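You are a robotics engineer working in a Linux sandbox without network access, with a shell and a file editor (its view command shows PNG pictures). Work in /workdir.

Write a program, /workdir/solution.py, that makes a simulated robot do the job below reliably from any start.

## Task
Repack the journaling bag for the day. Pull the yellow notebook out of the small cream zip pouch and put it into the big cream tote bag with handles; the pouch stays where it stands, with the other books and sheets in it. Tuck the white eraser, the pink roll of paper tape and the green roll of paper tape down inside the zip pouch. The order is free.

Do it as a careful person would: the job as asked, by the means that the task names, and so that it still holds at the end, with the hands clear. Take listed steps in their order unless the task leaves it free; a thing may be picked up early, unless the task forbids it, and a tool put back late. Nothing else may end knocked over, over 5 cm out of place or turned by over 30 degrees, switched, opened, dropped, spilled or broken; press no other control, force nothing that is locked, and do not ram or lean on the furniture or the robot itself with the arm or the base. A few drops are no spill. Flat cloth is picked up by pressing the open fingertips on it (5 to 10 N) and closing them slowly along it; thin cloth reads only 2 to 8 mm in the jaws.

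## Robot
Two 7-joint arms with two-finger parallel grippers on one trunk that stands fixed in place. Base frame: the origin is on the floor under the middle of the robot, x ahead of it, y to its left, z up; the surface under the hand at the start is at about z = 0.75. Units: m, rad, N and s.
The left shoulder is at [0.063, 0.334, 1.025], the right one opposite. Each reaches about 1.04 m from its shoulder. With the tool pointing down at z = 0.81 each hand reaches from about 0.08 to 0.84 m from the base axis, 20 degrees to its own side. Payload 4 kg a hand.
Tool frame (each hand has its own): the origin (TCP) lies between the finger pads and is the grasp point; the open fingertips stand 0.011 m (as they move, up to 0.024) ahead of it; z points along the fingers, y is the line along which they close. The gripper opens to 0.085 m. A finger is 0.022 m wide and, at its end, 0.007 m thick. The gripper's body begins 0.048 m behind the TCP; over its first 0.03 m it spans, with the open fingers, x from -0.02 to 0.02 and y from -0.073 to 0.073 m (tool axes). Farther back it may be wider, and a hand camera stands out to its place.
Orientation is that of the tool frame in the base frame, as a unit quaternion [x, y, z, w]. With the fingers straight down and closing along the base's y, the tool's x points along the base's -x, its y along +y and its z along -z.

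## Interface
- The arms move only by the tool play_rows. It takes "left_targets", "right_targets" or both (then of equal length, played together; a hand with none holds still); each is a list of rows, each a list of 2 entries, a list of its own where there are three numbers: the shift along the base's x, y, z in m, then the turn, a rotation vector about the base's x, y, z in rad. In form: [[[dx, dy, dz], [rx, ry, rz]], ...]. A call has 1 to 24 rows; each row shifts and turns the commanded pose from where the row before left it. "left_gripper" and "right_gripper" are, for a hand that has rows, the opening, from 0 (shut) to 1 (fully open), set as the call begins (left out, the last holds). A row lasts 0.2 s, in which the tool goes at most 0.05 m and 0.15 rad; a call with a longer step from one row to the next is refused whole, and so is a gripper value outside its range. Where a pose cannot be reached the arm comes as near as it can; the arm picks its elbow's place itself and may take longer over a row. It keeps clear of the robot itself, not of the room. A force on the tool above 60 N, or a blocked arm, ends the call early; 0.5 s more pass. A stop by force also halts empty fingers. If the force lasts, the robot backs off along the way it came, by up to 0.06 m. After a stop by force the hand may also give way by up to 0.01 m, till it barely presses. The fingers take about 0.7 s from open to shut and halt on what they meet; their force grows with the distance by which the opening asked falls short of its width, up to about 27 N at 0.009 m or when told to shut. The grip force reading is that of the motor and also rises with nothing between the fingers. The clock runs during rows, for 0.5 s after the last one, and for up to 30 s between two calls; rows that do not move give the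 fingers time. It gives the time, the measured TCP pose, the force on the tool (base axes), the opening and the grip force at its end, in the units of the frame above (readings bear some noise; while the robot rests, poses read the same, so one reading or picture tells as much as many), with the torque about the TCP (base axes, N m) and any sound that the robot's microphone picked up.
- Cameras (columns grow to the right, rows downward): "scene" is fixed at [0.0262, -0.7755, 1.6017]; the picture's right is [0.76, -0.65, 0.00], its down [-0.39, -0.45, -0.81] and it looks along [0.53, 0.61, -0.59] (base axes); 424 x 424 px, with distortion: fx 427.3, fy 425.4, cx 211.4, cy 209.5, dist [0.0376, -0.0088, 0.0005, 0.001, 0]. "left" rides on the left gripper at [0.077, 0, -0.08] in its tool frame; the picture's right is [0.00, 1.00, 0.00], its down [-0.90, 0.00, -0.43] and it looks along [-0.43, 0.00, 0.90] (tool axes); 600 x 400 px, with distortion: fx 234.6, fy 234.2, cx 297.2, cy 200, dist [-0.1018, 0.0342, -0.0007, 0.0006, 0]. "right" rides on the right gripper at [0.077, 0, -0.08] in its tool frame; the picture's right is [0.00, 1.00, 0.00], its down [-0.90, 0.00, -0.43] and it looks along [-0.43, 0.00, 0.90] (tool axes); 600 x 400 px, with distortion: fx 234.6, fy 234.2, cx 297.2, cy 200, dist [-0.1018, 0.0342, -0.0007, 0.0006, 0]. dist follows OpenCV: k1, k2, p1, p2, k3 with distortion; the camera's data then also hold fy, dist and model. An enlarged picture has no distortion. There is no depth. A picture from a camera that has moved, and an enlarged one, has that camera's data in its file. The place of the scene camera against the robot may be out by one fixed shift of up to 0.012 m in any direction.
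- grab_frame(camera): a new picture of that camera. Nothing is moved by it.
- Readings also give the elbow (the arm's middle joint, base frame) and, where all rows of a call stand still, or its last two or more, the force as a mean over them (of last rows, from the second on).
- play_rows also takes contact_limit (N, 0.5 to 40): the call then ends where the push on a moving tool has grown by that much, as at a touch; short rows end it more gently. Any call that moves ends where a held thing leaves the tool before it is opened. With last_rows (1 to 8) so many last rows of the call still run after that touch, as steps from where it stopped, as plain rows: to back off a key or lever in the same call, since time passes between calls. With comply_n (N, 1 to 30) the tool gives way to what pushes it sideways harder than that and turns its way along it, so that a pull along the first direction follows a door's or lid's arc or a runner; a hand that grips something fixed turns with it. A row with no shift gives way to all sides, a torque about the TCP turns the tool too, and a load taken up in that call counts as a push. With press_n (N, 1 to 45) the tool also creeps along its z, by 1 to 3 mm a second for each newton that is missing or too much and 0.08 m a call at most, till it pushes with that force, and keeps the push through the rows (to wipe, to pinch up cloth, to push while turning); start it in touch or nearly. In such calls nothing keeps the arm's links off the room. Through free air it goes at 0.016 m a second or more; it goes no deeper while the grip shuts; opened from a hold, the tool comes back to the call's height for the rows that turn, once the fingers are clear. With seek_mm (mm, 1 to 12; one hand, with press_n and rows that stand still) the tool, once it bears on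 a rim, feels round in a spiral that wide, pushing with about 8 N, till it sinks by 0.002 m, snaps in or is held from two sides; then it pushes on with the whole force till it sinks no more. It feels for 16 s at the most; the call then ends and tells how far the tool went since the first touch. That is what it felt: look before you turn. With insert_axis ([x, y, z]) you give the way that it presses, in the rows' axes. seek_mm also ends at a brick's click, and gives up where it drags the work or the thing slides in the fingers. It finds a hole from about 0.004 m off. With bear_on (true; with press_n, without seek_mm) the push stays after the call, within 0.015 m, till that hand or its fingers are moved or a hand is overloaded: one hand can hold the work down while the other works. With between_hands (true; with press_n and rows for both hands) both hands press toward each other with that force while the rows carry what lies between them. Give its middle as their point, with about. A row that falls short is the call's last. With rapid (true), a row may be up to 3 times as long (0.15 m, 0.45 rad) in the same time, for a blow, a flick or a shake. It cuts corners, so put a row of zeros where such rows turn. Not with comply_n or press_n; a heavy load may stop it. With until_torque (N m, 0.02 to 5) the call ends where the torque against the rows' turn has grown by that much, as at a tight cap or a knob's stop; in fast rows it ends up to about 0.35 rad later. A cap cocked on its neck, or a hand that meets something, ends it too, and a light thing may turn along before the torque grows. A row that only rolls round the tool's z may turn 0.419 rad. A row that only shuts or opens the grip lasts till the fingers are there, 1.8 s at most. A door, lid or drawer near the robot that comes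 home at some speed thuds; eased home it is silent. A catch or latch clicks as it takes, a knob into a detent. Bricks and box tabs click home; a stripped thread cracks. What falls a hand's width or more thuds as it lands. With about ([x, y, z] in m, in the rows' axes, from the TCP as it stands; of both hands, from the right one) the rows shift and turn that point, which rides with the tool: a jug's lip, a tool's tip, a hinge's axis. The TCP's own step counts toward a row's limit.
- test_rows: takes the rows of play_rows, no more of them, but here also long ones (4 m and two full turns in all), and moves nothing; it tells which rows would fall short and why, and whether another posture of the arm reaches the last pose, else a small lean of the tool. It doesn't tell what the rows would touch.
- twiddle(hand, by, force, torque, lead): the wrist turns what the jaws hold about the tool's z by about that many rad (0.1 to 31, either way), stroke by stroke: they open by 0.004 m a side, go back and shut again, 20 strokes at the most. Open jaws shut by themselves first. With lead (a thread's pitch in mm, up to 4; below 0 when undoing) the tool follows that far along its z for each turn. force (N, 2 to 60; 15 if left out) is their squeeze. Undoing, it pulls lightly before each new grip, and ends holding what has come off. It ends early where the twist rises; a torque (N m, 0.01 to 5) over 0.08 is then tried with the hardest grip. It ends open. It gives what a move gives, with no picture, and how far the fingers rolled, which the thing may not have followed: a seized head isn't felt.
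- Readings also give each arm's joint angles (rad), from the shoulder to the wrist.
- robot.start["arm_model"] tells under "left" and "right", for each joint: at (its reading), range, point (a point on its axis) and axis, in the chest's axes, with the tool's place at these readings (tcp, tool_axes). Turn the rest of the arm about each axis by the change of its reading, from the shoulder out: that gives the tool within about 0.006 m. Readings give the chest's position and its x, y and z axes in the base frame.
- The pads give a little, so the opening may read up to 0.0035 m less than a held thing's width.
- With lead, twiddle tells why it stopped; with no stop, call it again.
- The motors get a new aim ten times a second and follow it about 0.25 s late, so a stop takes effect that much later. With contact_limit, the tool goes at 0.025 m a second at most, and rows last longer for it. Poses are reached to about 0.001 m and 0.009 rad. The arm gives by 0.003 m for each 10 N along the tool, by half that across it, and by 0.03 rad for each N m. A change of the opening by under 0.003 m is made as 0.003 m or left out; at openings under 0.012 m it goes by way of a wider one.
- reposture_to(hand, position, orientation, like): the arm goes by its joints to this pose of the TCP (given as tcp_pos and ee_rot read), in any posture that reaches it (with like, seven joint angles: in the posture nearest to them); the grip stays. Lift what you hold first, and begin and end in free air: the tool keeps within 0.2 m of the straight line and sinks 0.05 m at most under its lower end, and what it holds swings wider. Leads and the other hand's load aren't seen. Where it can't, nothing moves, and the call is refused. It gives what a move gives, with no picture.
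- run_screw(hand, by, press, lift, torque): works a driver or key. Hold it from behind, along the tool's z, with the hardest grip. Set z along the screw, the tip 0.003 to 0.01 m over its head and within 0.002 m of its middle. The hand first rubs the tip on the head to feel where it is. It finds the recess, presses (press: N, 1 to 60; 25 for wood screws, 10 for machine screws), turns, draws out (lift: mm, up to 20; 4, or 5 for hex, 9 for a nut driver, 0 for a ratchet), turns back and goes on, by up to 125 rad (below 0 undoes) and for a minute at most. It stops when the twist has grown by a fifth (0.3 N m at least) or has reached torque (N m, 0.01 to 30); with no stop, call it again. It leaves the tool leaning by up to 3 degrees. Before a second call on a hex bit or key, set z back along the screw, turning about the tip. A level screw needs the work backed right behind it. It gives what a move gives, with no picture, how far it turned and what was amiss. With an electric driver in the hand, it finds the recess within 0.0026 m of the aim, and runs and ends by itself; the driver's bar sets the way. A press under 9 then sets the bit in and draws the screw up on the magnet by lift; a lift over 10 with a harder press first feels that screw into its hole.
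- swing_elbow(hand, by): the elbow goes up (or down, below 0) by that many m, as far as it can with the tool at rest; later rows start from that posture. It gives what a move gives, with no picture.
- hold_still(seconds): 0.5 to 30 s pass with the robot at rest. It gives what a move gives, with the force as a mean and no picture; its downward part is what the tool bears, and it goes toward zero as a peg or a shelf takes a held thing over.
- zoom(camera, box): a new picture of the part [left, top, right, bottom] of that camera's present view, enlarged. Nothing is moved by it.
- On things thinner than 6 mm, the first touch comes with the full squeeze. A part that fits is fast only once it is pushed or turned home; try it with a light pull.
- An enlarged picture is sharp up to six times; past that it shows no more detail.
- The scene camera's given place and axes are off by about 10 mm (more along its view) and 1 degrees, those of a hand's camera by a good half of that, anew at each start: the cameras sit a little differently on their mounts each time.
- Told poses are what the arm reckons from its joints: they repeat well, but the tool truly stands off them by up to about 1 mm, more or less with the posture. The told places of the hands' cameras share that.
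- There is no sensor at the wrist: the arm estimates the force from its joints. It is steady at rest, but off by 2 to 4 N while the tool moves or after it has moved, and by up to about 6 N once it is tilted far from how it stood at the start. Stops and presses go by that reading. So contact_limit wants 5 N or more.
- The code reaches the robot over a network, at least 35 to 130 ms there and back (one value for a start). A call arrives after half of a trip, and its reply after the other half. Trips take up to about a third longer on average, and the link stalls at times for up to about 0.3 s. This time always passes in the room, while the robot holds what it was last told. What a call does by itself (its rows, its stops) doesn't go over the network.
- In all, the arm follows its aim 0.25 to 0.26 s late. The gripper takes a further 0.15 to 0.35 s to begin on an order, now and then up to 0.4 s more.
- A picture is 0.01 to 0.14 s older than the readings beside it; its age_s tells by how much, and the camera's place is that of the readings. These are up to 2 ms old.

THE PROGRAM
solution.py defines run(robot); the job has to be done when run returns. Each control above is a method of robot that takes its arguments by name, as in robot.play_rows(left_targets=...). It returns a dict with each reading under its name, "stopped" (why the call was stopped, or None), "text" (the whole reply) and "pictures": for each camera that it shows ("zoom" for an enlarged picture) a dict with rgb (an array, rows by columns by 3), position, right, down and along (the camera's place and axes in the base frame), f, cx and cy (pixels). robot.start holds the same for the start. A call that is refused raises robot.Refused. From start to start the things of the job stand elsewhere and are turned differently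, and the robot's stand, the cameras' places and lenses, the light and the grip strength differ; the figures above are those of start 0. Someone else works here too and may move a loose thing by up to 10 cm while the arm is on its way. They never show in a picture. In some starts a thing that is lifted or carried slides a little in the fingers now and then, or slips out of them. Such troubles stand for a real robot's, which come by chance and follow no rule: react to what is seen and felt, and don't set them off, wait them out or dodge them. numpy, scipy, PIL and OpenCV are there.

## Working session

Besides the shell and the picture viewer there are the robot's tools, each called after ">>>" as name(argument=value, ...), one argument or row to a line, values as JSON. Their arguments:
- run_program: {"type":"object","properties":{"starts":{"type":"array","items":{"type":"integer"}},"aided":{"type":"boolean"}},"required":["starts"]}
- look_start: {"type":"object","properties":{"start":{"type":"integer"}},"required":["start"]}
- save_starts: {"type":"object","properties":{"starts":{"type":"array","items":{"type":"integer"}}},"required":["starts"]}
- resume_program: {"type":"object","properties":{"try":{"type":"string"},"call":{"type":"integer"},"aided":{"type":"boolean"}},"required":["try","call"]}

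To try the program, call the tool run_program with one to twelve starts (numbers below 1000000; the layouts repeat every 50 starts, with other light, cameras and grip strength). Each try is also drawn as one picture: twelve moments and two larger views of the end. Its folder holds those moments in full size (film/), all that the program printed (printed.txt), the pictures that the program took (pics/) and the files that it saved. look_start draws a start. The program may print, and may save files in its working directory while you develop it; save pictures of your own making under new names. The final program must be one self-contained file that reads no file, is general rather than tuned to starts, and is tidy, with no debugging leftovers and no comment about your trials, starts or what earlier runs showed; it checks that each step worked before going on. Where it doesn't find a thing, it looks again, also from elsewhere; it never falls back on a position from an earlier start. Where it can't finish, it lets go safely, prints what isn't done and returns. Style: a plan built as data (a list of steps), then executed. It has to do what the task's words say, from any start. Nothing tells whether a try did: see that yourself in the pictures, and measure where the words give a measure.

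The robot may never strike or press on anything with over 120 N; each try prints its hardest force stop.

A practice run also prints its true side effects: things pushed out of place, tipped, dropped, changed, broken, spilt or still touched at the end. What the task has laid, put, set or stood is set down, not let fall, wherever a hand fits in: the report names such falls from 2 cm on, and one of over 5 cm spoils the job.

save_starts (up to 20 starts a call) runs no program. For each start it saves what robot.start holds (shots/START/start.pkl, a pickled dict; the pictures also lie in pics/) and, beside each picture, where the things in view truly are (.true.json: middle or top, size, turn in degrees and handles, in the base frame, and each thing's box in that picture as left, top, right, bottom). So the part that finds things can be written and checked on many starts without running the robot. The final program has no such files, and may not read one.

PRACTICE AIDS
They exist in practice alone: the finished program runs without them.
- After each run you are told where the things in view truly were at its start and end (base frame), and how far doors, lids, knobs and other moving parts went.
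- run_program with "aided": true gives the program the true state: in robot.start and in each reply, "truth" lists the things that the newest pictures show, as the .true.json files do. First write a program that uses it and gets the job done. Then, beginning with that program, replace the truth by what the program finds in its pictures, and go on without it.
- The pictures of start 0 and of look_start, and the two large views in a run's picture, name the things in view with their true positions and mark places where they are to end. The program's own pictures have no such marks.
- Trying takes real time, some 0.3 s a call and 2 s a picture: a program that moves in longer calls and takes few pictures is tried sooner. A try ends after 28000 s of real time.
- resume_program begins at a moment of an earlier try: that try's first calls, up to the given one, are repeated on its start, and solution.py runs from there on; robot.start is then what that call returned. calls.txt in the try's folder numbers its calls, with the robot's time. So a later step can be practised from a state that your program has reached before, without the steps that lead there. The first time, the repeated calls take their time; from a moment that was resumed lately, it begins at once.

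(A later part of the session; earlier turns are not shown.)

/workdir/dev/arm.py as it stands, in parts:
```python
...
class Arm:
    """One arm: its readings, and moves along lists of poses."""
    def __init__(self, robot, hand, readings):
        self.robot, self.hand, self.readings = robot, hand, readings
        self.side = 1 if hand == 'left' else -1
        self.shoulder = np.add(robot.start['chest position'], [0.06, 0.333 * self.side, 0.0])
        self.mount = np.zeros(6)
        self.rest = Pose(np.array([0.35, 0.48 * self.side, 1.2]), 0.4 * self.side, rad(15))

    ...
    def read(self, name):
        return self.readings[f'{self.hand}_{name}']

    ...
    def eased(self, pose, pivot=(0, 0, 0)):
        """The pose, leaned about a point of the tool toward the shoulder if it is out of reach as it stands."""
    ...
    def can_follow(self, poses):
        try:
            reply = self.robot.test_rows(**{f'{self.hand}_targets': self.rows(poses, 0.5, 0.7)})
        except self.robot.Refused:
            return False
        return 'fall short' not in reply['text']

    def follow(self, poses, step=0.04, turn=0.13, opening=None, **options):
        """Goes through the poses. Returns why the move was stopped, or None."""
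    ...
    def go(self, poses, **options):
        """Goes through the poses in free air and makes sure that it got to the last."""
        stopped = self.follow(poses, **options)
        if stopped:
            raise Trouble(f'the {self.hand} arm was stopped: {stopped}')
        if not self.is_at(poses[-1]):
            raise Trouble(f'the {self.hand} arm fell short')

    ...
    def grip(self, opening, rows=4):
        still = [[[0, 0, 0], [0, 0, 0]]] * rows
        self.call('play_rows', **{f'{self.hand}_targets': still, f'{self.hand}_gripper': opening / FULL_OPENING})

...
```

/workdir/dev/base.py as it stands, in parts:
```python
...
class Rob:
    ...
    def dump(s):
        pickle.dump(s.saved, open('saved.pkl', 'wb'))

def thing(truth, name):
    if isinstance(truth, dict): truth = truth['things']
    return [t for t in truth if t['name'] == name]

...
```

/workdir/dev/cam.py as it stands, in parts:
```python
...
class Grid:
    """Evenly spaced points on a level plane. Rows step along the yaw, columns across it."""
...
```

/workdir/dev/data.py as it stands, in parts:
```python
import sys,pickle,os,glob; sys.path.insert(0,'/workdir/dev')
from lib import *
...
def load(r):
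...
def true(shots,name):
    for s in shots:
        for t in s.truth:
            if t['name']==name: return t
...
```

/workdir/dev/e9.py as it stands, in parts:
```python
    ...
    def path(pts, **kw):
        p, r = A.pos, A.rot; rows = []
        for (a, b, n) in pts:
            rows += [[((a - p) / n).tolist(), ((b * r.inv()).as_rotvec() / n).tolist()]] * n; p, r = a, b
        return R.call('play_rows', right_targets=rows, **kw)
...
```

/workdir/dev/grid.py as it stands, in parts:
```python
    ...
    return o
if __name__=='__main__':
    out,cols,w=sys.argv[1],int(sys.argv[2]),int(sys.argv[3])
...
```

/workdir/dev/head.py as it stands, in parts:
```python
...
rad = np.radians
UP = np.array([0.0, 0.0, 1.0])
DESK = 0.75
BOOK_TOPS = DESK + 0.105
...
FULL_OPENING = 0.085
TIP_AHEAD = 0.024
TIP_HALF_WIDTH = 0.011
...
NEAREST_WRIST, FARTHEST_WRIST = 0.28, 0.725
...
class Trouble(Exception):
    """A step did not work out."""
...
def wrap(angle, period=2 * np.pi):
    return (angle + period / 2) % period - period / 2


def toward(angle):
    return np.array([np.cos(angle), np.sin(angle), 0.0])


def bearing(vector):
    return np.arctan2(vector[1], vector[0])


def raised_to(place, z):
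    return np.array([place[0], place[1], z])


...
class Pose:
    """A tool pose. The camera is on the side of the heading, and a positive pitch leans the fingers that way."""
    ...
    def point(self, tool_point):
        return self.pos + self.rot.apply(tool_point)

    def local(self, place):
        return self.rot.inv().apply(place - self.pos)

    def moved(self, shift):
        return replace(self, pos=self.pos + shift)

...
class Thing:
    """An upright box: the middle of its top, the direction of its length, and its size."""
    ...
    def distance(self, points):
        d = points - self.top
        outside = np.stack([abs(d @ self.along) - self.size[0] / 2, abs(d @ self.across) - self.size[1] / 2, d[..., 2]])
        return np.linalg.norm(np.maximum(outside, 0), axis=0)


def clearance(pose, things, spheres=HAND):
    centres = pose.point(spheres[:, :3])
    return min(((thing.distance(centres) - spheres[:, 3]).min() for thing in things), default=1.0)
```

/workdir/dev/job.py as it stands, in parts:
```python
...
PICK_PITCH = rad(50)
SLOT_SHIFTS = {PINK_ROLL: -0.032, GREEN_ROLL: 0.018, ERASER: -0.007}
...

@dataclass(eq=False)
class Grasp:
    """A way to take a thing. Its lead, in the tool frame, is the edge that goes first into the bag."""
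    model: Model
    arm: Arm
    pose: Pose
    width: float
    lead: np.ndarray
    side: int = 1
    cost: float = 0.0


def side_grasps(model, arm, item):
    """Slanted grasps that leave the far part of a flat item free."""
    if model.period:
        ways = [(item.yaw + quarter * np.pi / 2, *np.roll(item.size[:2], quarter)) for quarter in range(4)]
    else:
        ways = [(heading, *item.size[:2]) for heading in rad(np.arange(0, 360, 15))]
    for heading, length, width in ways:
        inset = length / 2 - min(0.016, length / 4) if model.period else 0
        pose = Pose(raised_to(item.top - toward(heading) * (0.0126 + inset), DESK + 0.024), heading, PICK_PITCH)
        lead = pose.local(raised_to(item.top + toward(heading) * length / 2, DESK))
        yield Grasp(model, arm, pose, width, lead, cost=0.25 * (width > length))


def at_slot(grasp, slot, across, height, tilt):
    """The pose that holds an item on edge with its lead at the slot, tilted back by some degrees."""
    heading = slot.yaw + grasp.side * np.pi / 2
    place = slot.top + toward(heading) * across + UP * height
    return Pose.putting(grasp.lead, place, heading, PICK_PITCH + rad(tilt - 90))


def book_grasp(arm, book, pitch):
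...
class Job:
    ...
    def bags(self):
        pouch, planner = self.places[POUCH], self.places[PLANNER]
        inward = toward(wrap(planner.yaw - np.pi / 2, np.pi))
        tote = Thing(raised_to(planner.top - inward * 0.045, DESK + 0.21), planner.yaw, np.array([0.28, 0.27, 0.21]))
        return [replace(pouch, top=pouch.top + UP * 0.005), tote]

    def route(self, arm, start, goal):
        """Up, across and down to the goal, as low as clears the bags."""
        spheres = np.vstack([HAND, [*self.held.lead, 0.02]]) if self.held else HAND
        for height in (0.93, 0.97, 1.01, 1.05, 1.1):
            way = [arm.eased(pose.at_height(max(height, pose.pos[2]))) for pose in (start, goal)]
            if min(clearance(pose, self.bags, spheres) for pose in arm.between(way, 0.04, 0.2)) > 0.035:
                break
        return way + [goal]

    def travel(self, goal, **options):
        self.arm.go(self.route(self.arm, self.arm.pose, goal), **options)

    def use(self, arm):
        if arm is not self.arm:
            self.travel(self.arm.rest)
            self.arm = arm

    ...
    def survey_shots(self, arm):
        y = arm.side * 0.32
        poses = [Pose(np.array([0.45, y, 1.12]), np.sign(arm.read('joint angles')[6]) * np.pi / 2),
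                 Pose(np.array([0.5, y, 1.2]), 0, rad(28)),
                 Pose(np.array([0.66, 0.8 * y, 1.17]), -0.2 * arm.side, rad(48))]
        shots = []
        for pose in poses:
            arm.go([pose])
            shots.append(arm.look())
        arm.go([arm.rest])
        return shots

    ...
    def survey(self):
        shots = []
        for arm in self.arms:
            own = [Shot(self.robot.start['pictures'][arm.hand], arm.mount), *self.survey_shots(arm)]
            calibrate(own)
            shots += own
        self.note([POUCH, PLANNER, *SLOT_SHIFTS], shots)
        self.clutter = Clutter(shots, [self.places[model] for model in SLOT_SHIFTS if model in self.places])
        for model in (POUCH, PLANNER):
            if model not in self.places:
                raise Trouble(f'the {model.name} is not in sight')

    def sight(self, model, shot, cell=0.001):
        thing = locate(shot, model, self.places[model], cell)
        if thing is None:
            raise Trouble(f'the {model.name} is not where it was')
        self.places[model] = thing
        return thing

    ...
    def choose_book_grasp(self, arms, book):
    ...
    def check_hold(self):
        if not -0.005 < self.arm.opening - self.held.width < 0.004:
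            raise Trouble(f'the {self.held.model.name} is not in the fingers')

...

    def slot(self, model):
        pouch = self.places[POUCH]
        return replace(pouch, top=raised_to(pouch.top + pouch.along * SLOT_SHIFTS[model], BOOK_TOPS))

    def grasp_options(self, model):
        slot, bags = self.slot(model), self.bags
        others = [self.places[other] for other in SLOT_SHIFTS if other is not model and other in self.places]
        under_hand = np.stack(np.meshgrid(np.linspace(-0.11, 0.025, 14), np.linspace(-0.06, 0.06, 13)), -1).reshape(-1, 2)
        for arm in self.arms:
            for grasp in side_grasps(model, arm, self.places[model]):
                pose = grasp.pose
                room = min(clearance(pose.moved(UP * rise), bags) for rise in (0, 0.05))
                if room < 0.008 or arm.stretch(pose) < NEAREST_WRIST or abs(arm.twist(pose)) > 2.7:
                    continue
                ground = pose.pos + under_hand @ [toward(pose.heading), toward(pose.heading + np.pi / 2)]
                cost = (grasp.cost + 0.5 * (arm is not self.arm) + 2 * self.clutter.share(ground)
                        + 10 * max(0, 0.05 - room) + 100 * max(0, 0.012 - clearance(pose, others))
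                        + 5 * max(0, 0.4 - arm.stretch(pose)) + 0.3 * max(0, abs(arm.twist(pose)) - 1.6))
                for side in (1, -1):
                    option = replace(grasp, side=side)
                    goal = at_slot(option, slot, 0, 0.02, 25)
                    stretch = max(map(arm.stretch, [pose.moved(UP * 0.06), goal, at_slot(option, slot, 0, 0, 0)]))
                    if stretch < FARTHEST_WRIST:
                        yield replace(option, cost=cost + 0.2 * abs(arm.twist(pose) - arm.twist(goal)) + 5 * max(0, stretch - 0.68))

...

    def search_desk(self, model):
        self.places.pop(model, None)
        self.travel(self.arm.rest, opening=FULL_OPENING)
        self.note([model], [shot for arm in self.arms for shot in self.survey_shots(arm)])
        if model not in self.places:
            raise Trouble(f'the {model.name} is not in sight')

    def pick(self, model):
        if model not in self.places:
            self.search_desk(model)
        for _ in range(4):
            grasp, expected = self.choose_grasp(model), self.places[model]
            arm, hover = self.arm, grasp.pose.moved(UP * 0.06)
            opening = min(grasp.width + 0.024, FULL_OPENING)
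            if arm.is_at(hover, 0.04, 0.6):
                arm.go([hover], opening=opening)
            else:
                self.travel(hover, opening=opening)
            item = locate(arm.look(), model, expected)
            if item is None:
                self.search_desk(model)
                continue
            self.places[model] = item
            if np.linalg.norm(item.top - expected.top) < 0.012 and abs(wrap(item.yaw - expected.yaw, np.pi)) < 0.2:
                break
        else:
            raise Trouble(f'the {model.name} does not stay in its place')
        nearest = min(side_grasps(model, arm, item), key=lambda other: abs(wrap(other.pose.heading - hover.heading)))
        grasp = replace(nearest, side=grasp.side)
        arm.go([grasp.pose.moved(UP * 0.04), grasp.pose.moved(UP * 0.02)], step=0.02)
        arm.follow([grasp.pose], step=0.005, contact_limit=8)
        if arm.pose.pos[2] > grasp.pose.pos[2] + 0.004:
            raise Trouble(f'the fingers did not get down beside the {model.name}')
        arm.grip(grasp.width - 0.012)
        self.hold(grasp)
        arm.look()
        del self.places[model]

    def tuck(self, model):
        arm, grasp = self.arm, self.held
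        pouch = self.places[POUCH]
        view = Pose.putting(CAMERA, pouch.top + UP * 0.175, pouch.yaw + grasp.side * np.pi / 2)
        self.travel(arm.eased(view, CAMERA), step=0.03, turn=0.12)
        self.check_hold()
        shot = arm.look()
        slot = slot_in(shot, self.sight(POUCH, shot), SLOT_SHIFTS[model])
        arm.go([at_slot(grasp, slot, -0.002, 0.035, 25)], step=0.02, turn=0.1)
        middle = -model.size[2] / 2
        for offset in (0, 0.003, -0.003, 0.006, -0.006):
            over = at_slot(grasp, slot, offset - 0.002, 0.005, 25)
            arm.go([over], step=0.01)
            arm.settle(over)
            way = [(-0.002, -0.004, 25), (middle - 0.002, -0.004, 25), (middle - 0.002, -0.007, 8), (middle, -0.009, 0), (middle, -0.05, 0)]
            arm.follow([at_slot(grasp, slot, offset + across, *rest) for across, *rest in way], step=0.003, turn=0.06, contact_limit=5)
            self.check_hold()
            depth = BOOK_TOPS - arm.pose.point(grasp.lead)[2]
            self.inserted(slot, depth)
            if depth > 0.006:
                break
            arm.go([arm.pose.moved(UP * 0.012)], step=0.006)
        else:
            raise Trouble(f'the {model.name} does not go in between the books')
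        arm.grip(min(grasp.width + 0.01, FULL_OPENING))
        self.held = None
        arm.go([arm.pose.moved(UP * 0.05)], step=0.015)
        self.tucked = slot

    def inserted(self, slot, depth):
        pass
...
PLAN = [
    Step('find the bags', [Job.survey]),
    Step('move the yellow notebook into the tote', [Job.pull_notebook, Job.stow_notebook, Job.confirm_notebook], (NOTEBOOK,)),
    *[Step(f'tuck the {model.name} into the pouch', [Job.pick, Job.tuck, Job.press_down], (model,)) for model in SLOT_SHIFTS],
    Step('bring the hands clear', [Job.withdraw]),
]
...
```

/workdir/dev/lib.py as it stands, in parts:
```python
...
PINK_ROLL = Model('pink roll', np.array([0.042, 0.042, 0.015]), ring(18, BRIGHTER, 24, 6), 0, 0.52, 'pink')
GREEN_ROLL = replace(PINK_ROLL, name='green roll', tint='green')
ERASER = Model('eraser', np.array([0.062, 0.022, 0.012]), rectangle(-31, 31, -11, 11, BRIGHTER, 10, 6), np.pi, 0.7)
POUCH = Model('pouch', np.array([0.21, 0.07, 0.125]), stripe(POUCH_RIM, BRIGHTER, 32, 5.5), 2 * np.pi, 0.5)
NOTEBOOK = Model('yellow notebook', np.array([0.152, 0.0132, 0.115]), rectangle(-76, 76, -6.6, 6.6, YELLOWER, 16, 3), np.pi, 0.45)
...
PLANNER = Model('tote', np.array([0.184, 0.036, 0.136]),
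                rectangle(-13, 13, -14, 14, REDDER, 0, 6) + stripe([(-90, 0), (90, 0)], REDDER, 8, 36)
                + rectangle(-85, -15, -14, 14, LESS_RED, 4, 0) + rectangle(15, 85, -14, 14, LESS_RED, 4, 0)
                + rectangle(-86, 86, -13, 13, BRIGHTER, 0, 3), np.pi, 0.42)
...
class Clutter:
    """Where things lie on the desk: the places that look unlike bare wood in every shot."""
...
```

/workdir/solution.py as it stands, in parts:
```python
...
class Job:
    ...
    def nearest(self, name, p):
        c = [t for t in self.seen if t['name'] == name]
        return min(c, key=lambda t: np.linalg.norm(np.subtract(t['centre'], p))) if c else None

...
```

```bash
cd /workdir/dev; cat head.py arm.py cam.py find.py job.py > lib.py; cat > feas.py <<'E'
import json,sys; sys.path.insert(0,'/workdir/dev')
from lib import *
np.set_printoptions(precision=3,suppress=True,linewidth=160)
class R:
    start={'chest position':[0,0,1.025]}
class C:
    def share(self,p): return 0
def layout(s):
    T={}
    for c in ['scene','left','right']:
        for t in json.load(open(f'/workdir/shots/{s}/pics/000_{c}.true.json'))['things']: T[(t['name'],tuple(t['centre']))]=t
    J=Job(R()); J.clutter=C(); rolls=[PINK_ROLL,GREEN_ROLL]
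    for (n,c),t in T.items():
        if 'pouch' in n: J.places[POUCH]=Thing(raised_to(c,POUCH.level),rad(-7.6),POUCH.size)
        if 'washi' in n and c[0]<1 and rolls: m=rolls.pop(); J.places[m]=Thing(raised_to(c,m.level),0,m.size)
        if n=='eraser': J.places[ERASER]=Thing(raised_to(c,ERASER.level),rad(t['yaw']),ERASER.size)
    if POUCH not in J.places: return None
    J.places[PLANNER]=Thing(raised_to(J.places[POUCH].top+[0.302,0.184,0],PLANNER.level),np.pi/2,PLANNER.size)
    return J
if __name__=='__main__':
  rng=np.random.default_rng(0); tot=bad=0
  for s in range(50):
    J=layout(s)
    if J is None: print(s,'no pouch'); continue
    p=J.places[POUCH]
    g=J.choose_book_grasp(J.arms,Thing(raised_to(p.top,0.865),p.yaw,NOTEBOOK.size)); J.arm=g.arm
    l='%2d py %.2f %s c%.1f'%(s,p.top[1],g.arm.hand[0],g.cost)
    for m in SLOT_SHIFTS:
        if m not in J.places: l+=' | ---'; continue
        o=sorted(J.grasp_options(m),key=lambda g:g.cost); it=J.places[m]
        l+=' | %s %s n%d %s'%(m.name[0],it.top[:2]-[0,p.top[1]],len(o),'%s %.1f'%(o[0].arm.hand[0],o[0].cost) if o else 'NONE')
        k=0
        for a in rng.uniform(0,6.28,4):
            J.places[m]=q=replace(it,top=it.top+toward(a)*rng.uniform(0.04,0.1))
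            if min(b.distance(q.top) for b in J.bags)<0.03 or q.top[0]<0.22: continue
            tot+=1
            if not any(J.grasp_options(m)): k+=1; bad+=1
        J.places[m]=it; l+=' x%d'%k
    print(l)
  print(tot,bad)
E
python feas.py
```

```text
 0 py -0.46 r c0.0 | p [0.452 0.386] n34 r 0.0 x0 | g [0.48  0.077] n22 r 0.1 x0 | e [0.296 0.237] n4 r 0.4 x0
 1 py -0.01 l c2.3 | p [0.555 0.302] n25 l 0.2 x0 | g [0.61  0.184] n0 NONE x4 | e [ 0.506 -0.12 ] n2 r 1.0 x0
 2 py -0.26 r c0.6 | p [0.467 0.425] n26 r 0.0 x0 | g [0.791 0.371] n0 NONE x1 | e [0.233 0.163] n4 r 0.4 x0
 3 py -0.20 r c1.2 | p [0.592 0.129] n12 r 0.1 x0 | g [0.421 0.287] n17 r 0.1 x0 | e [0.492 0.144] n1 r 0.4 x0
 4 py -0.06 l c0.6 | p [0.456 0.42 ] n23 l 0.1 x0 | g [0.663 0.185] n5 r 0.7 x0 | e [0.484 0.186] n4 l 0.4 x0
 5 py -0.06 l c0.6 | p [0.435 0.208] n28 l 0.1 x0 | g [ 0.534 -0.032] n7 r 1.2 x0 | e [ 0.346 -0.104] n5 l 0.5 x0
 6 py -0.20 r c1.2 | p [0.711 0.388] n16 r 0.2 x0 | g [0.401 0.433] n13 r 0.1 x0 | e [0.629 0.094] n1 r 0.2 x1
 7 py -0.15 r c1.9 | p [0.517 0.449] n10 r 0.2 x0 | g [0.323 0.253] n16 r 0.1 x0 | e [0.22  0.008] n2 r 0.3 x0
 8 py -0.06 l c0.6 | p [0.767 0.385] n8 l 0.6 x0 | g [ 0.638 -0.105] n8 r 1.1 x0 | e [0.318 0.068] n4 l 0.3 x0
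 9 py -0.35 r c0.1 | p [0.724 0.114] n10 r 0.3 x1 | g [0.69  0.199] n16 r 0.1 x0 | e [ 0.421 -0.012] n6 r 0.6 x0
10 py -0.15 r c1.9 | p [0.804 0.395] n0 NONE x2 | g [0.701 0.245] n6 r 0.2 x0 | e [0.458 0.192] n3 r 0.1 x0
11 py -0.15 r c5.0 | p [0.708 0.338] n8 r 0.3 x0 | g [0.632 0.309] n10 r 0.3 x0 | e [0.578 0.075] n2 r 0.1 x0
12 py -0.47 r c4.0 | p [0.602 0.155] n15 r 0.4 x0 | g [0.495 0.388] n0 NONE x4 | e [0.327 0.231] n0 NONE x4
13 py 0.14 l c0.0 | p [0.653 0.385] n26 l 0.1 x0 | g [0.511 0.383] n16 l 0.0 x0 | e [0.312 0.356] n4 l 0.5 x0
14 py -0.35 r c0.1 | p [0.776 0.328] n6 r 0.5 x0 | g [0.626 0.214] n20 r 0.0 x0 | e [0.385 0.26 ] n4 r 0.3 x0
15 py -0.26 r c0.6 | p [0.575 0.442] n22 r 0.1 x0 | g [0.673 0.146] n7 r 0.1 x0 | e [ 0.375 -0.118] n4 r 0.7 x0
16 py -0.35 r c0.1 | p [0.315 0.44 ] n36 r 0.0 x0 | g [0.493 0.162] n24 r 0.0 x0 | e [0.469 0.001] n2 r 0.6 x0
17 py -0.26 r c0.6 | p [0.56 0.51] n18 r 0.1 x0 | g [0.531 0.277] n15 r 0.1 x0 | e [0.46  0.381] n4 r 0.1 x0
18 py -0.26 r c0.6 | p [0.603 0.226] n18 r 0.1 x0 | g [0.728 0.112] n4 r 0.4 x0 | e [0.34 0.05] n2 r 0.6 x0
19 py -0.06 l c0.6 | p [0.553 0.374] n24 l 0.1 x0 | g [0.694 0.267] n7 r 0.8 x0 | e [0.239 0.117] n4 l 0.4 x0
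20 py -0.06 l c0.6 | p [0.451 0.251] n27 l 0.1 x0 | g [0.547 0.282] n10 r 0.7 x0 | e [ 0.432 -0.093] n4 l 0.3 x0
21 py -0.06 l c0.6 | p [0.495 0.484] n23 l 0.1 x0 | g [0.643 0.277] n9 r 0.8 x0 | e [0.278 0.077] n5 l 0.5 x0
22 py -0.15 r c1.9 | p [0.696 0.162] n5 r 0.2 x1 | g [0.512 0.294] n13 r 0.1 x0 | e [0.611 0.108] n1 r 0.6 x0
23 py -0.10 l c1.2 | p [0.635 0.339] n25 l 0.3 x0 | g [0.53  0.271] n12 r 0.6 x0 | e [ 0.308 -0.018] n2 r 0.9 x0
24 py -0.06 l c0.6 | p [0.776 0.342] n5 l 0.8 x0 | g [0.667 0.115] n3 r 0.9 x1 | e [0.528 0.145] n4 l 0.7 x0
25 py -0.26 r c0.6 | p [0.498 0.494] n20 r 0.1 x0 | g [0.419 0.248] n18 r 0.1 x0 | e [0.41  0.013] n4 r 0.6 x0
26 py -0.06 l c0.6 | p [0.374 0.382] n24 l 0.1 x0 | g [0.319 0.032] n14 r 0.6 x0 | e [0.261 0.166] n5 l 0.5 x0
27 py -0.20 r c1.2 | p [0.517 0.355] n26 r 0.1 x0 | g [0.581 0.088] n4 r 0.3 x0 | e [0.358 0.19 ] n4 r 0.5 x0
28 py -0.26 r c0.6 | p [0.7   0.415] n16 r 0.2 x0 | g [0.453 0.227] n17 r 0.1 x0 | e [0.468 0.087] n4 r 0.1 x0
29 py -0.10 l c1.2 | p [0.404 0.348] n27 l 0.2 x0 | g [0.357 0.224] n17 r 0.6 x0 | e [ 0.478 -0.03 ] n2 r 1.1 x0
30 py -0.06 l c0.6 | p [0.673 0.171] n15 l 0.4 x0 | g [0.491 0.075] n11 r 0.6 x0 | e [ 0.515 -0.004] n4 l 0.5 x0
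31 py 0.24 l c0.0 | p [0.456 0.07 ] n24 l 0.0 x0 | g [0.324 0.255] n28 l 0.0 x0 | e [ 0.286 -0.091] n4 l 0.3 x0
32 py -0.26 r c0.6 | p [0.488 0.471] n24 r 0.1 x0 | g [0.697 0.194] n7 r 0.1 x0 | e [0.463 0.069] n6 r 0.5 x0
33 py 0.14 l c0.0 | p [0.53  0.554] n28 l 0.1 x0 | g [0.429 0.073] n14 l 0.0 x0 | e [0.267 0.057] n4 l 0.5 x0
34 py -0.15 r c1.9 | p [0.701 0.172] n6 r 0.2 x0 | g [0.767 0.183] n1 r 0.6 x0 | e [0.404 0.005] n2 r 0.3 x0
35 py -0.15 r c1.9 | p [0.833 0.393] n0 NONE x1 | g [0.619 0.31 ] n10 r 0.2 x0 | e [0.54  0.319] n2 r 0.3 x0
36 py -0.46 r c0.0 | p [0.439 0.361] n32 r 0.0 x0 | g [0.731 0.242] n16 r 0.4 x0 | e [ 0.266 -0.008] n4 r 0.5 x0
37 py -0.15 r c1.9 | p [0.545 0.509] n7 r 0.3 x0 | g [0.497 0.283] n13 r 0.1 x0 | e [0.401 0.044] n2 r 0.4 x0
38 py -0.15 r c1.9 | p [0.45  0.324] n14 r 0.1 x0 | g [0.77  0.344] n1 r 0.7 x0 | e [0.386 0.166] n2 r 0.3 x0
39 py -0.06 l c0.6 | p [0.379 0.446] n20 l 0.1 x0 | g [0.459 0.336] n11 r 0.7 x0 | e [0.43  0.009] n4 l 0.5 x0
40 py -0.26 r c0.6 | p [0.472 0.52 ] n22 r 0.1 x0 | g [0.554 0.251] n12 r 0.0 x0 | e [0.248 0.299] n6 r 0.2 x0
41 py -0.06 l c0.6 | p [0.489 0.278] n27 l 0.1 x0 | g [0.676 0.201] n5 r 0.7 x0 | e [0.354 0.075] n4 l 0.3 x0
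42 py -0.10 l c1.2 | p [0.562 0.521] n21 l 0.3 x0 | g [0.504 0.11 ] n11 r 0.6 x0 | e [0.64 0.36] n2 r 1.1 x0
43 py -0.04 l c0.0 | p [0.556 0.385] n21 l 0.1 x0 | g [0.629 0.543] n13 l 0.2 x0 | e [0.629 0.418] n4 l 1.1 x0
44 py -0.34 r c0.0 | p [0.725 0.372] n0 NONE x0 | g [0.47 0.42] n26 r 0.0 x0 | e [0.55  0.217] n4 r 0.4 x0
45 py -0.26 r c0.6 | p [0.443 0.439] n28 r 0.1 x0 | g [0.467 0.351] n15 r 0.0 x0 | e [ 0.449 -0.086] n4 r 0.7 x0
46 py -0.06 l c0.6 | p [0.72  0.073] n2 l 1.9 x0 | g [ 0.528 -0.026] n7 r 1.1 x0 | e [0.644 0.094] n1 l 2.4 x0
47 py -0.06 l c0.6 | p [0.238 0.312] n24 l 0.3 x0 | g [0.506 0.119] n10 r 0.6 x0 | e [0.367 0.234] n5 l 0.6 x0
48 py -0.15 r c1.9 | p [0.519 0.442] n10 r 0.2 x0 | g [0.406 0.366] n13 r 0.1 x0 | e [0.391 0.004] n3 r 0.4 x0
49 py -0.26 r c0.6 | p [0.35  0.437] n30 r 0.0 x0 | g [0.297 0.219] n14 r 0.1 x0 | e [ 0.404 -0.013] n4 r 0.3 x0
548 20
```

```bash
cd /workdir/dev; python - <<'E'
s=open('job.py').read()
def sub(a,b,new,incl=False):
    global s
    i=s.index(a); j=s.index(b,i); s=s[:i]+new+s[j:]
sub('@dataclass(eq=False)\nclass Grasp','def at_slot','''@dataclass(eq=False)
class Grasp:
    """A way to take a thing. Its lead, in the tool frame, is the edge that goes first into the bag.

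    A small thing goes into the pouch from one side (1 or -1), at a shift along it. With side 0 it is only brought nearer.
    """
    model: Model
    arm: Arm
    pose: Pose
    width: float
    lead: np.ndarray
    side: int = 0
    shift: float = 0.0
    cost: float = 0.0


def side_grasps(model, arm, item, pitch):
    """Grasps on the sides of a flat item. The slanted ones leave its far part free."""
    if model.period:
        ways = [(item.yaw + quarter * np.pi / 2, *np.roll(item.size[:2], quarter)) for quarter in range(4)]
    else:
        ways = [(heading, *item.size[:2]) for heading in rad(np.arange(0, 360, 15))]
    for heading, length, width in ways:
        inset = length / 2 - min(0.016, length / 4) if model.period else 0
        back = (0.0126 + inset) * np.sin(pitch) / np.sin(PICK_PITCH)
        height = TIP_AHEAD * np.cos(pitch) + TIP_HALF_WIDTH * np.sin(pitch)
        pose = Pose(raised_to(item.top - toward(heading) * back, DESK + height), heading, pitch)
        lead = pose.local(raised_to(item.top + toward(heading) * length / 2, DESK))
        yield Grasp(model, arm, pose, width, lead, cost=0.25 * (width > length))


''')
sub('    def slot(self, model):','    def search_desk','''    def slot(self, shift):
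        pouch = self.places[POUCH]
        return replace(pouch, top=raised_to(pouch.top + pouch.along * shift, BOOK_TOPS))

    def awkwardness(self, grasp):
        """How cramped a grasp is for the arm and among the things on the desk. Infinite if it cannot be made."""
        arm, pose = grasp.arm, grasp.pose
        room = min(clearance(pose.moved(UP * rise), self.bags) for rise in (0, 0.05))
        stretch, twist = arm.stretch(pose), abs(arm.twist(pose))
        if room < 0.008 or not NEAREST_WRIST < stretch < FARTHEST_WRIST - 0.003 or twist > 2.7:
            return np.inf
        others = [self.places[other] for other in SLOT_SHIFTS if other is not grasp.model and other in self.places]
        behind = np.linspace(-0.03 - 0.1 * np.sin(pose.pitch), 0.025, 14)
        under = np.stack(np.meshgrid(behind, np.linspace(-0.06, 0.06, 13)), -1)
        ground = pose.pos + under @ [toward(pose.heading), toward(pose.heading + np.pi / 2)]
        return (2 * self.clutter.share(ground) + 15 * max(0, 0.05 - room) + 100 * max(0, 0.012 - clearance(pose, others))
                + 5 * max(0, 0.4 - stretch, stretch - 0.68) + 0.3 * max(0, twist - 1.6))

    def grasp_options(self, model):
        nearest_shift = -0.021 if model is ERASER else -0.033
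        for arm, pitch in product(self.arms, (PICK_PITCH, PICK_PITCH / 2, 0)):
            for grasp in side_grasps(model, arm, self.places[model], pitch):
                cost = grasp.cost + self.awkwardness(grasp) + 0.4 * (arm is not self.arm)
                if cost == np.inf:
                    continue
                yield replace(grasp, cost=cost + 1.5 + 0.2 * abs(arm.twist(grasp.pose)))
                for side, shift in product((1, -1) * int(pitch == PICK_PITCH), np.arange(SLOT_SHIFTS[model], nearest_shift, -0.012)):
                    option = replace(grasp, side=side, shift=shift)
                    goals = [at_slot(option, self.slot(shift), 0, *stage) for stage in ((0.02, 25), (0, 0))]
                    stretch = max(map(arm.stretch, goals))
                    if stretch < FARTHEST_WRIST:
                        turn = abs(arm.twist(grasp.pose) - arm.twist(goals[0]))
                        yield replace(option, cost=cost + 0.2 * turn + 5 * max(0, stretch - 0.68) + 10 * (SLOT_SHIFTS[model] - shift))

    def choose_grasp(self, model):
        for grasp in sorted(self.grasp_options(model), key=lambda grasp: grasp.cost)[:30]:
            self.use(grasp.arm)
            way = self.route(self.arm.pose, grasp.pose)
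            if grasp.side:
                way += self.route(grasp.pose, at_slot(grasp, self.slot(grasp.shift), 0, 0, 0))
            if self.arm.can_follow(way):
                return grasp
        raise Trouble(f'no arm can take the {model.name}')

''')
s=s.replace('def route(self, arm, start, goal):\n        """Up, across and down to the goal, as low as clears the bags."""\n','def route(self, start, goal):\n        """Up, across and down to the goal, as low as clears the bags."""\n        arm = self.arm\n')
s=s.replace('self.route(self.arm, self.arm.pose, goal)','self.route(self.arm.pose, goal)')
s=s.replace('''    def pick(self, model):
        if model not in''','''    def take(self, model):
        if model not in''')
s=s.replace("arm, hover = self.arm, grasp.pose.moved(UP * 0.06)","arm, hover = self.arm, grasp.arm.eased(grasp.pose.moved(UP * 0.06))")
s=s.replace("""        nearest = min(side_grasps(model, arm, item), key=lambda other: abs(wrap(other.pose.heading - hover.heading)))
        grasp = replace(nearest, side=grasp.side)
""","""        nearest = min(side_grasps(model, arm, item, grasp.pose.pitch), key=lambda other: abs(wrap(other.pose.heading - grasp.pose.heading)))
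        grasp = replace(grasp, pose=nearest.pose, lead=nearest.lead)
""")
s=s.replace('''    def tuck(self, model):
''','''    def bring_nearer(self):
        """Sets the held thing down on a free spot that both arms reach."""
        arm, grasp = self.arm, self.held
        middle = np.array([0.45, 0, grasp.pose.pos[2]])
        spots = Grid(middle, 0, 0.24, 0.36, 0.03).points.reshape(-1, 3)

        def cost(pose):
            crowding = max(0, 0.15 - min(thing.distance(pose.pos) for thing in self.bags + self.loose))
            return self.awkwardness(replace(grasp, pose=pose)) + 10 * crowding + 2 * np.linalg.norm(pose.pos - middle)

        pose = min((replace(grasp.pose, pos=spot, heading=bearing(spot - arm.shoulder)) for spot in spots), key=cost)
        self.travel(pose.moved(UP * 0.02), step=0.03, turn=0.12)
        self.check_hold()
        arm.follow([pose.moved(UP * 0.0005)], step=0.004, contact_limit=6)
        arm.grip(min(grasp.width + 0.02, FULL_OPENING))
        self.held = None
        self.places[grasp.model] = grasp.model.lying(pose, grasp)
        arm.go([pose.moved(UP * 0.06)], step=0.02)

    def pick(self, model):
        for _ in range(3):
            self.take(model)
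            if self.held.side:
                return
            self.bring_nearer()
        raise Trouble(f'no arm can take the {model.name} to the pouch')

    def tuck(self, model):
''')
s=s.replace("slot_in(shot, self.sight(POUCH, shot), SLOT_SHIFTS[model])","slot_in(shot, self.sight(POUCH, shot), grasp.shift)")
s=s.replace("""        self.places[grasp.model] = grasp.model.lying(pose, grasp)
""","""        item = self.places[grasp.model]
        self.places[grasp.model] = Thing(pose.point(grasp.pose.local(item.top)), item.yaw + pose.heading - grasp.pose.heading, item.size)
""")
s=s.replace("""        arm.look()
        del self.places[model]
""","""        arm.look()
""")
s=s.replace("""        self.tucked = slot
""","""        self.tucked = slot
        del self.places[model]
""")
s=s.replace("""        others = [self.places[other] for other in SLOT_SHIFTS if other is not grasp.model and other in self.places]
""","").replace("clearance(pose, others)","clearance(pose, self.loose(grasp.model))").replace("self.bags + self.loose))","self.bags + self.loose(grasp.model)))")
s=s.replace("Clutter(shots, [self.places[model] for model in SLOT_SHIFTS if model in self.places])","Clutter(shots, self.loose())")
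s=s.replace('''    def route(self, start''','''    def loose(self, but=None):
        return [self.places[model] for model in SLOT_SHIFTS if model in self.places and model is not but]

    def route(self, start''')
open('job.py','w').write(s)
E
cat > dbg.py <<'E'


# ================= development logging (not part of the final program)
import pickle, sys, time as _time
np.set_printoptions(precision=1, suppress=True, linewidth=200)
_S = dict(saved=[], stack=[], log=open('log.txt', 'w'), truth={}, job=None, ref=None)
def L(*a):
    j = _S['job']
    print('%6.1f' % j.arm.readings['time'], *a, file=_S['log'], flush=True)
_NAMES = {'pink roll': 'washi tape roll', 'green roll': 'washi tape roll', 'eraser': 'eraser', 'pouch': 'canvas zip pouch', 'yellow notebook': 'yellow notebook', 'tote': 'canvas tote bag'}
def _true(arm, model, near):
    c = [t for t in arm.readings.get('truth') or [] if t['name'] == _NAMES[model.name]]
    return min(c, key=lambda t: np.linalg.norm(np.subtract(t['centre'], near))) if c else None
_look = Arm.look
def look(self):
    shot = _look(self)
    j = _S['job']; tag = _S['stack'][-1] if _S['stack'] else ''
    p = self.readings['pictures'][self.hand]
    _S['saved'].append(dict({k: v for k, v in p.items() if k != 'rgb'}, jpg=cv2.imencode('.jpg', p['rgb'], [1, 97])[1], tag=tag, hand=self.hand, truth=self.readings.get('truth'), pos=self.read('tcp_pos'), quat=self.read('ee_rot'),
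                            opening=self.opening, mount=self.mount, time=self.readings['time'], held=j.held and dict(name=j.held.model.name, pose=(j.held.pose.pos, j.held.pose.heading, j.held.pose.pitch, j.held.pose.roll), lead=j.held.lead, width=j.held.width)))
    msg = ''
    if j.held:
        t = _true(self, j.held.model, self.pose.pos)
        if t:
            loc = self.pose.local(np.array(t['centre']))
            if _S['ref'] is None or _S['ref'][0] is not j.held.pose: _S['ref'] = (j.held.pose, loc)
            msg = 'inhand %s tilt %s yaw %s' % ((loc - _S['ref'][1]) * 1e3, t.get('tilt'), t.get('yaw'))
    L('  look', len(_S['saved']) - 1, tag, self.hand, 'w %.1f' % (self.opening * 1e3), msg)
    return shot
Arm.look = look
_call = Arm.call
def call(self, control, **a):
    r = _call(self, control, **a)
    if r.get('stopped') and 'contact_limit' not in a or r.get('stopped') and 'touch' not in str(r['stopped']) and 'contact' not in str(r['stopped']): L('  STOPPED', r['stopped'], self.pose.pos * 1e3)
    for line in r['text'].split('\n'):
        if 'out of reach' in line or 'sound' in line.lower() or 'heard' in line: L('  TEXT', line[:200])
    return r
Arm.call = call
_locate = locate
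def locate(shot, model, near, *a, **k):
    th = _locate(shot, model, near, *a, **k)
    t = _true(_S['job'].arm, model, near.top if th is None else th.top)
    L('  locate', model.name, None if th is None else 'at %s moved %s' % (th.top[:2] * 1e3, (th.top - near.top)[:2] * 1e3), '' if t is None else ('true %s' % t['centre'] if th is None else 'err %s' % ((th.top - t['centre'])[:2] * 1e3)))
    return th
_slot_in = slot_in
def slot_in(shot, pouch, shift):
    s = _slot_in(shot, pouch, shift)
    L('  slot centre %.1f width %.1f shift %.0f' % ((s.top - pouch.top) @ pouch.across * 1e3, s.size[1] * 1e3, shift * 1e3))
    return s
def _wrap(name):
    f = getattr(Job, name)
    def g(self, *a, **k):
        _S['job'] = self; _S['stack'].append(name)
        if name in _LOUD: L(name, *[x.name for x in a if isinstance(x, Model)])
        try:
            r = f(self, *a, **k)
            if isinstance(r, Grasp): L('  grasp', r.arm.hand, 'head %.0f pitch %.0f side %d width %.0f cost %.2f' % (np.degrees(r.pose.heading), np.degrees(r.pose.pitch), r.side, r.width * 1e3, r.cost))
            if name == 'hold': L('  hold w %.1f dz %.1f' % (self.arm.opening * 1e3, (self.arm.pose.pos - a[0].pose.pos)[2] * 1e3))
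            return r
        except Exception as e:
            if not hasattr(e, 'logged'): L('  TROUBLE in', name, repr(e)[:300], 'w %.1f' % (self.arm.opening * 1e3), self.arm.pose.pos * 1e3, np.array(self.arm.read('joint angles'))); e.logged = 1
            raise
        finally:
            _S['stack'].pop()
    setattr(Job, name, g)
    return f, g
_QUIET = {'route', 'travel', 'loose', 'slot', 'awkwardness', 'grasp_options', 'inserted', 'sight', 'note', 'use', 'check_hold'}
_LOUD = {n for n, f in vars(Job).items() if callable(f) and not n.startswith('_')} - _QUIET - {'hold', 'choose_grasp', 'choose_book_grasp', 'look_into_tote', 'look_into_pouch', 'survey_shots', 'pick'}
_map = dict(_wrap(n) for n, f in list(vars(Job).items()) if callable(f) and not n.startswith('_') and n not in _QUIET)
for _step in PLAN: _step.actions = [_map.get(f, f) for f in _step.actions]
def inserted(self, slot, depth): L('  inserted depth %.1f pitch %.0f w %.1f' % (depth * 1e3, np.degrees(self.arm.pose.pitch), self.arm.opening * 1e3))
Job.inserted = inserted
_run = run
def run(robot):
    try:
        _run(robot)
    finally:
        L('end')
        pickle.dump(_S['saved'], open('saved.pkl', 'wb'))
E
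cat > build.sh <<'E'
cd /workdir/dev; cat head.py arm.py cam.py find.py job.py > lib.py; cat lib.py dbg.py > ../solution.py; python -m py_compile ../solution.py
E
sh build.sh; sed -i "s/'%s %.1f'%(o\[0\].arm.hand\[0\],o\[0\].cost)/'%s%d %.1f'%(o[0].arm.hand[0],o[0].side,o[0].cost)/; s/rng.uniform(0,6.28,4)/rng.uniform(0,6.28,2)/" feas.py; time python feas.py | grep -E "[lr]0 |NONE|x[1-9]|^[0-9]+ [0-9]+$"
```

```text
 2 py -0.26 r c0.6 | p [0.467 0.425] n131 r1 0.0 x0 | g [0.791 0.371] n4 l0 2.2 x0 | e [0.233 0.163] n23 r-1 0.4 x0
10 py -0.15 r c1.9 | p [0.804 0.395] n11 l0 2.1 x0 | g [0.701 0.245] n81 r-1 0.2 x0 | e [0.458 0.192] n23 r-1 0.1 x0
12 py -0.47 r c4.0 | p [0.602 0.155] n83 r1 0.4 x0 | g [0.495 0.388] n130 r1 0.7 x0 | e [0.327 0.231] n16 r0 2.1 x0
35 py -0.15 r c1.9 | p [0.833 0.393] n7 l0 2.2 x0 | g [0.619 0.31 ] n127 r-1 0.2 x0 | e [0.54  0.319] n22 r-1 0.3 x0
44 py -0.34 r c0.0 | p [0.725 0.372] n4 l0 2.3 x0 | g [0.47 0.42] n245 r-1 0.0 x0 | e [0.55  0.217] n24 r-1 0.4 x0
278 0
real	0m14.168s
user	0m14.100s
sys	0m0.168s
```

```bash
cd /workdir/dev; python - <<'E'
s=open('job.py').read()
s=s.replace("        nearest_shift = -0.021 if model is ERASER else -0.033\n","")
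s=s.replace("""                for side, shift in product((1, -1) * int(pitch == PICK_PITCH), np.arange(SLOT_SHIFTS[model], nearest_shift, -0.012)):
""","""                if pitch != PICK_PITCH:
                    continue
                for side, shift in product((1, -1), np.arange(SLOT_SHIFTS[model], grasp.width / 2 - 0.054, -0.012)):
""")
open('job.py','w').write(s)
E
sh build.sh
```

```text
(no output)
```

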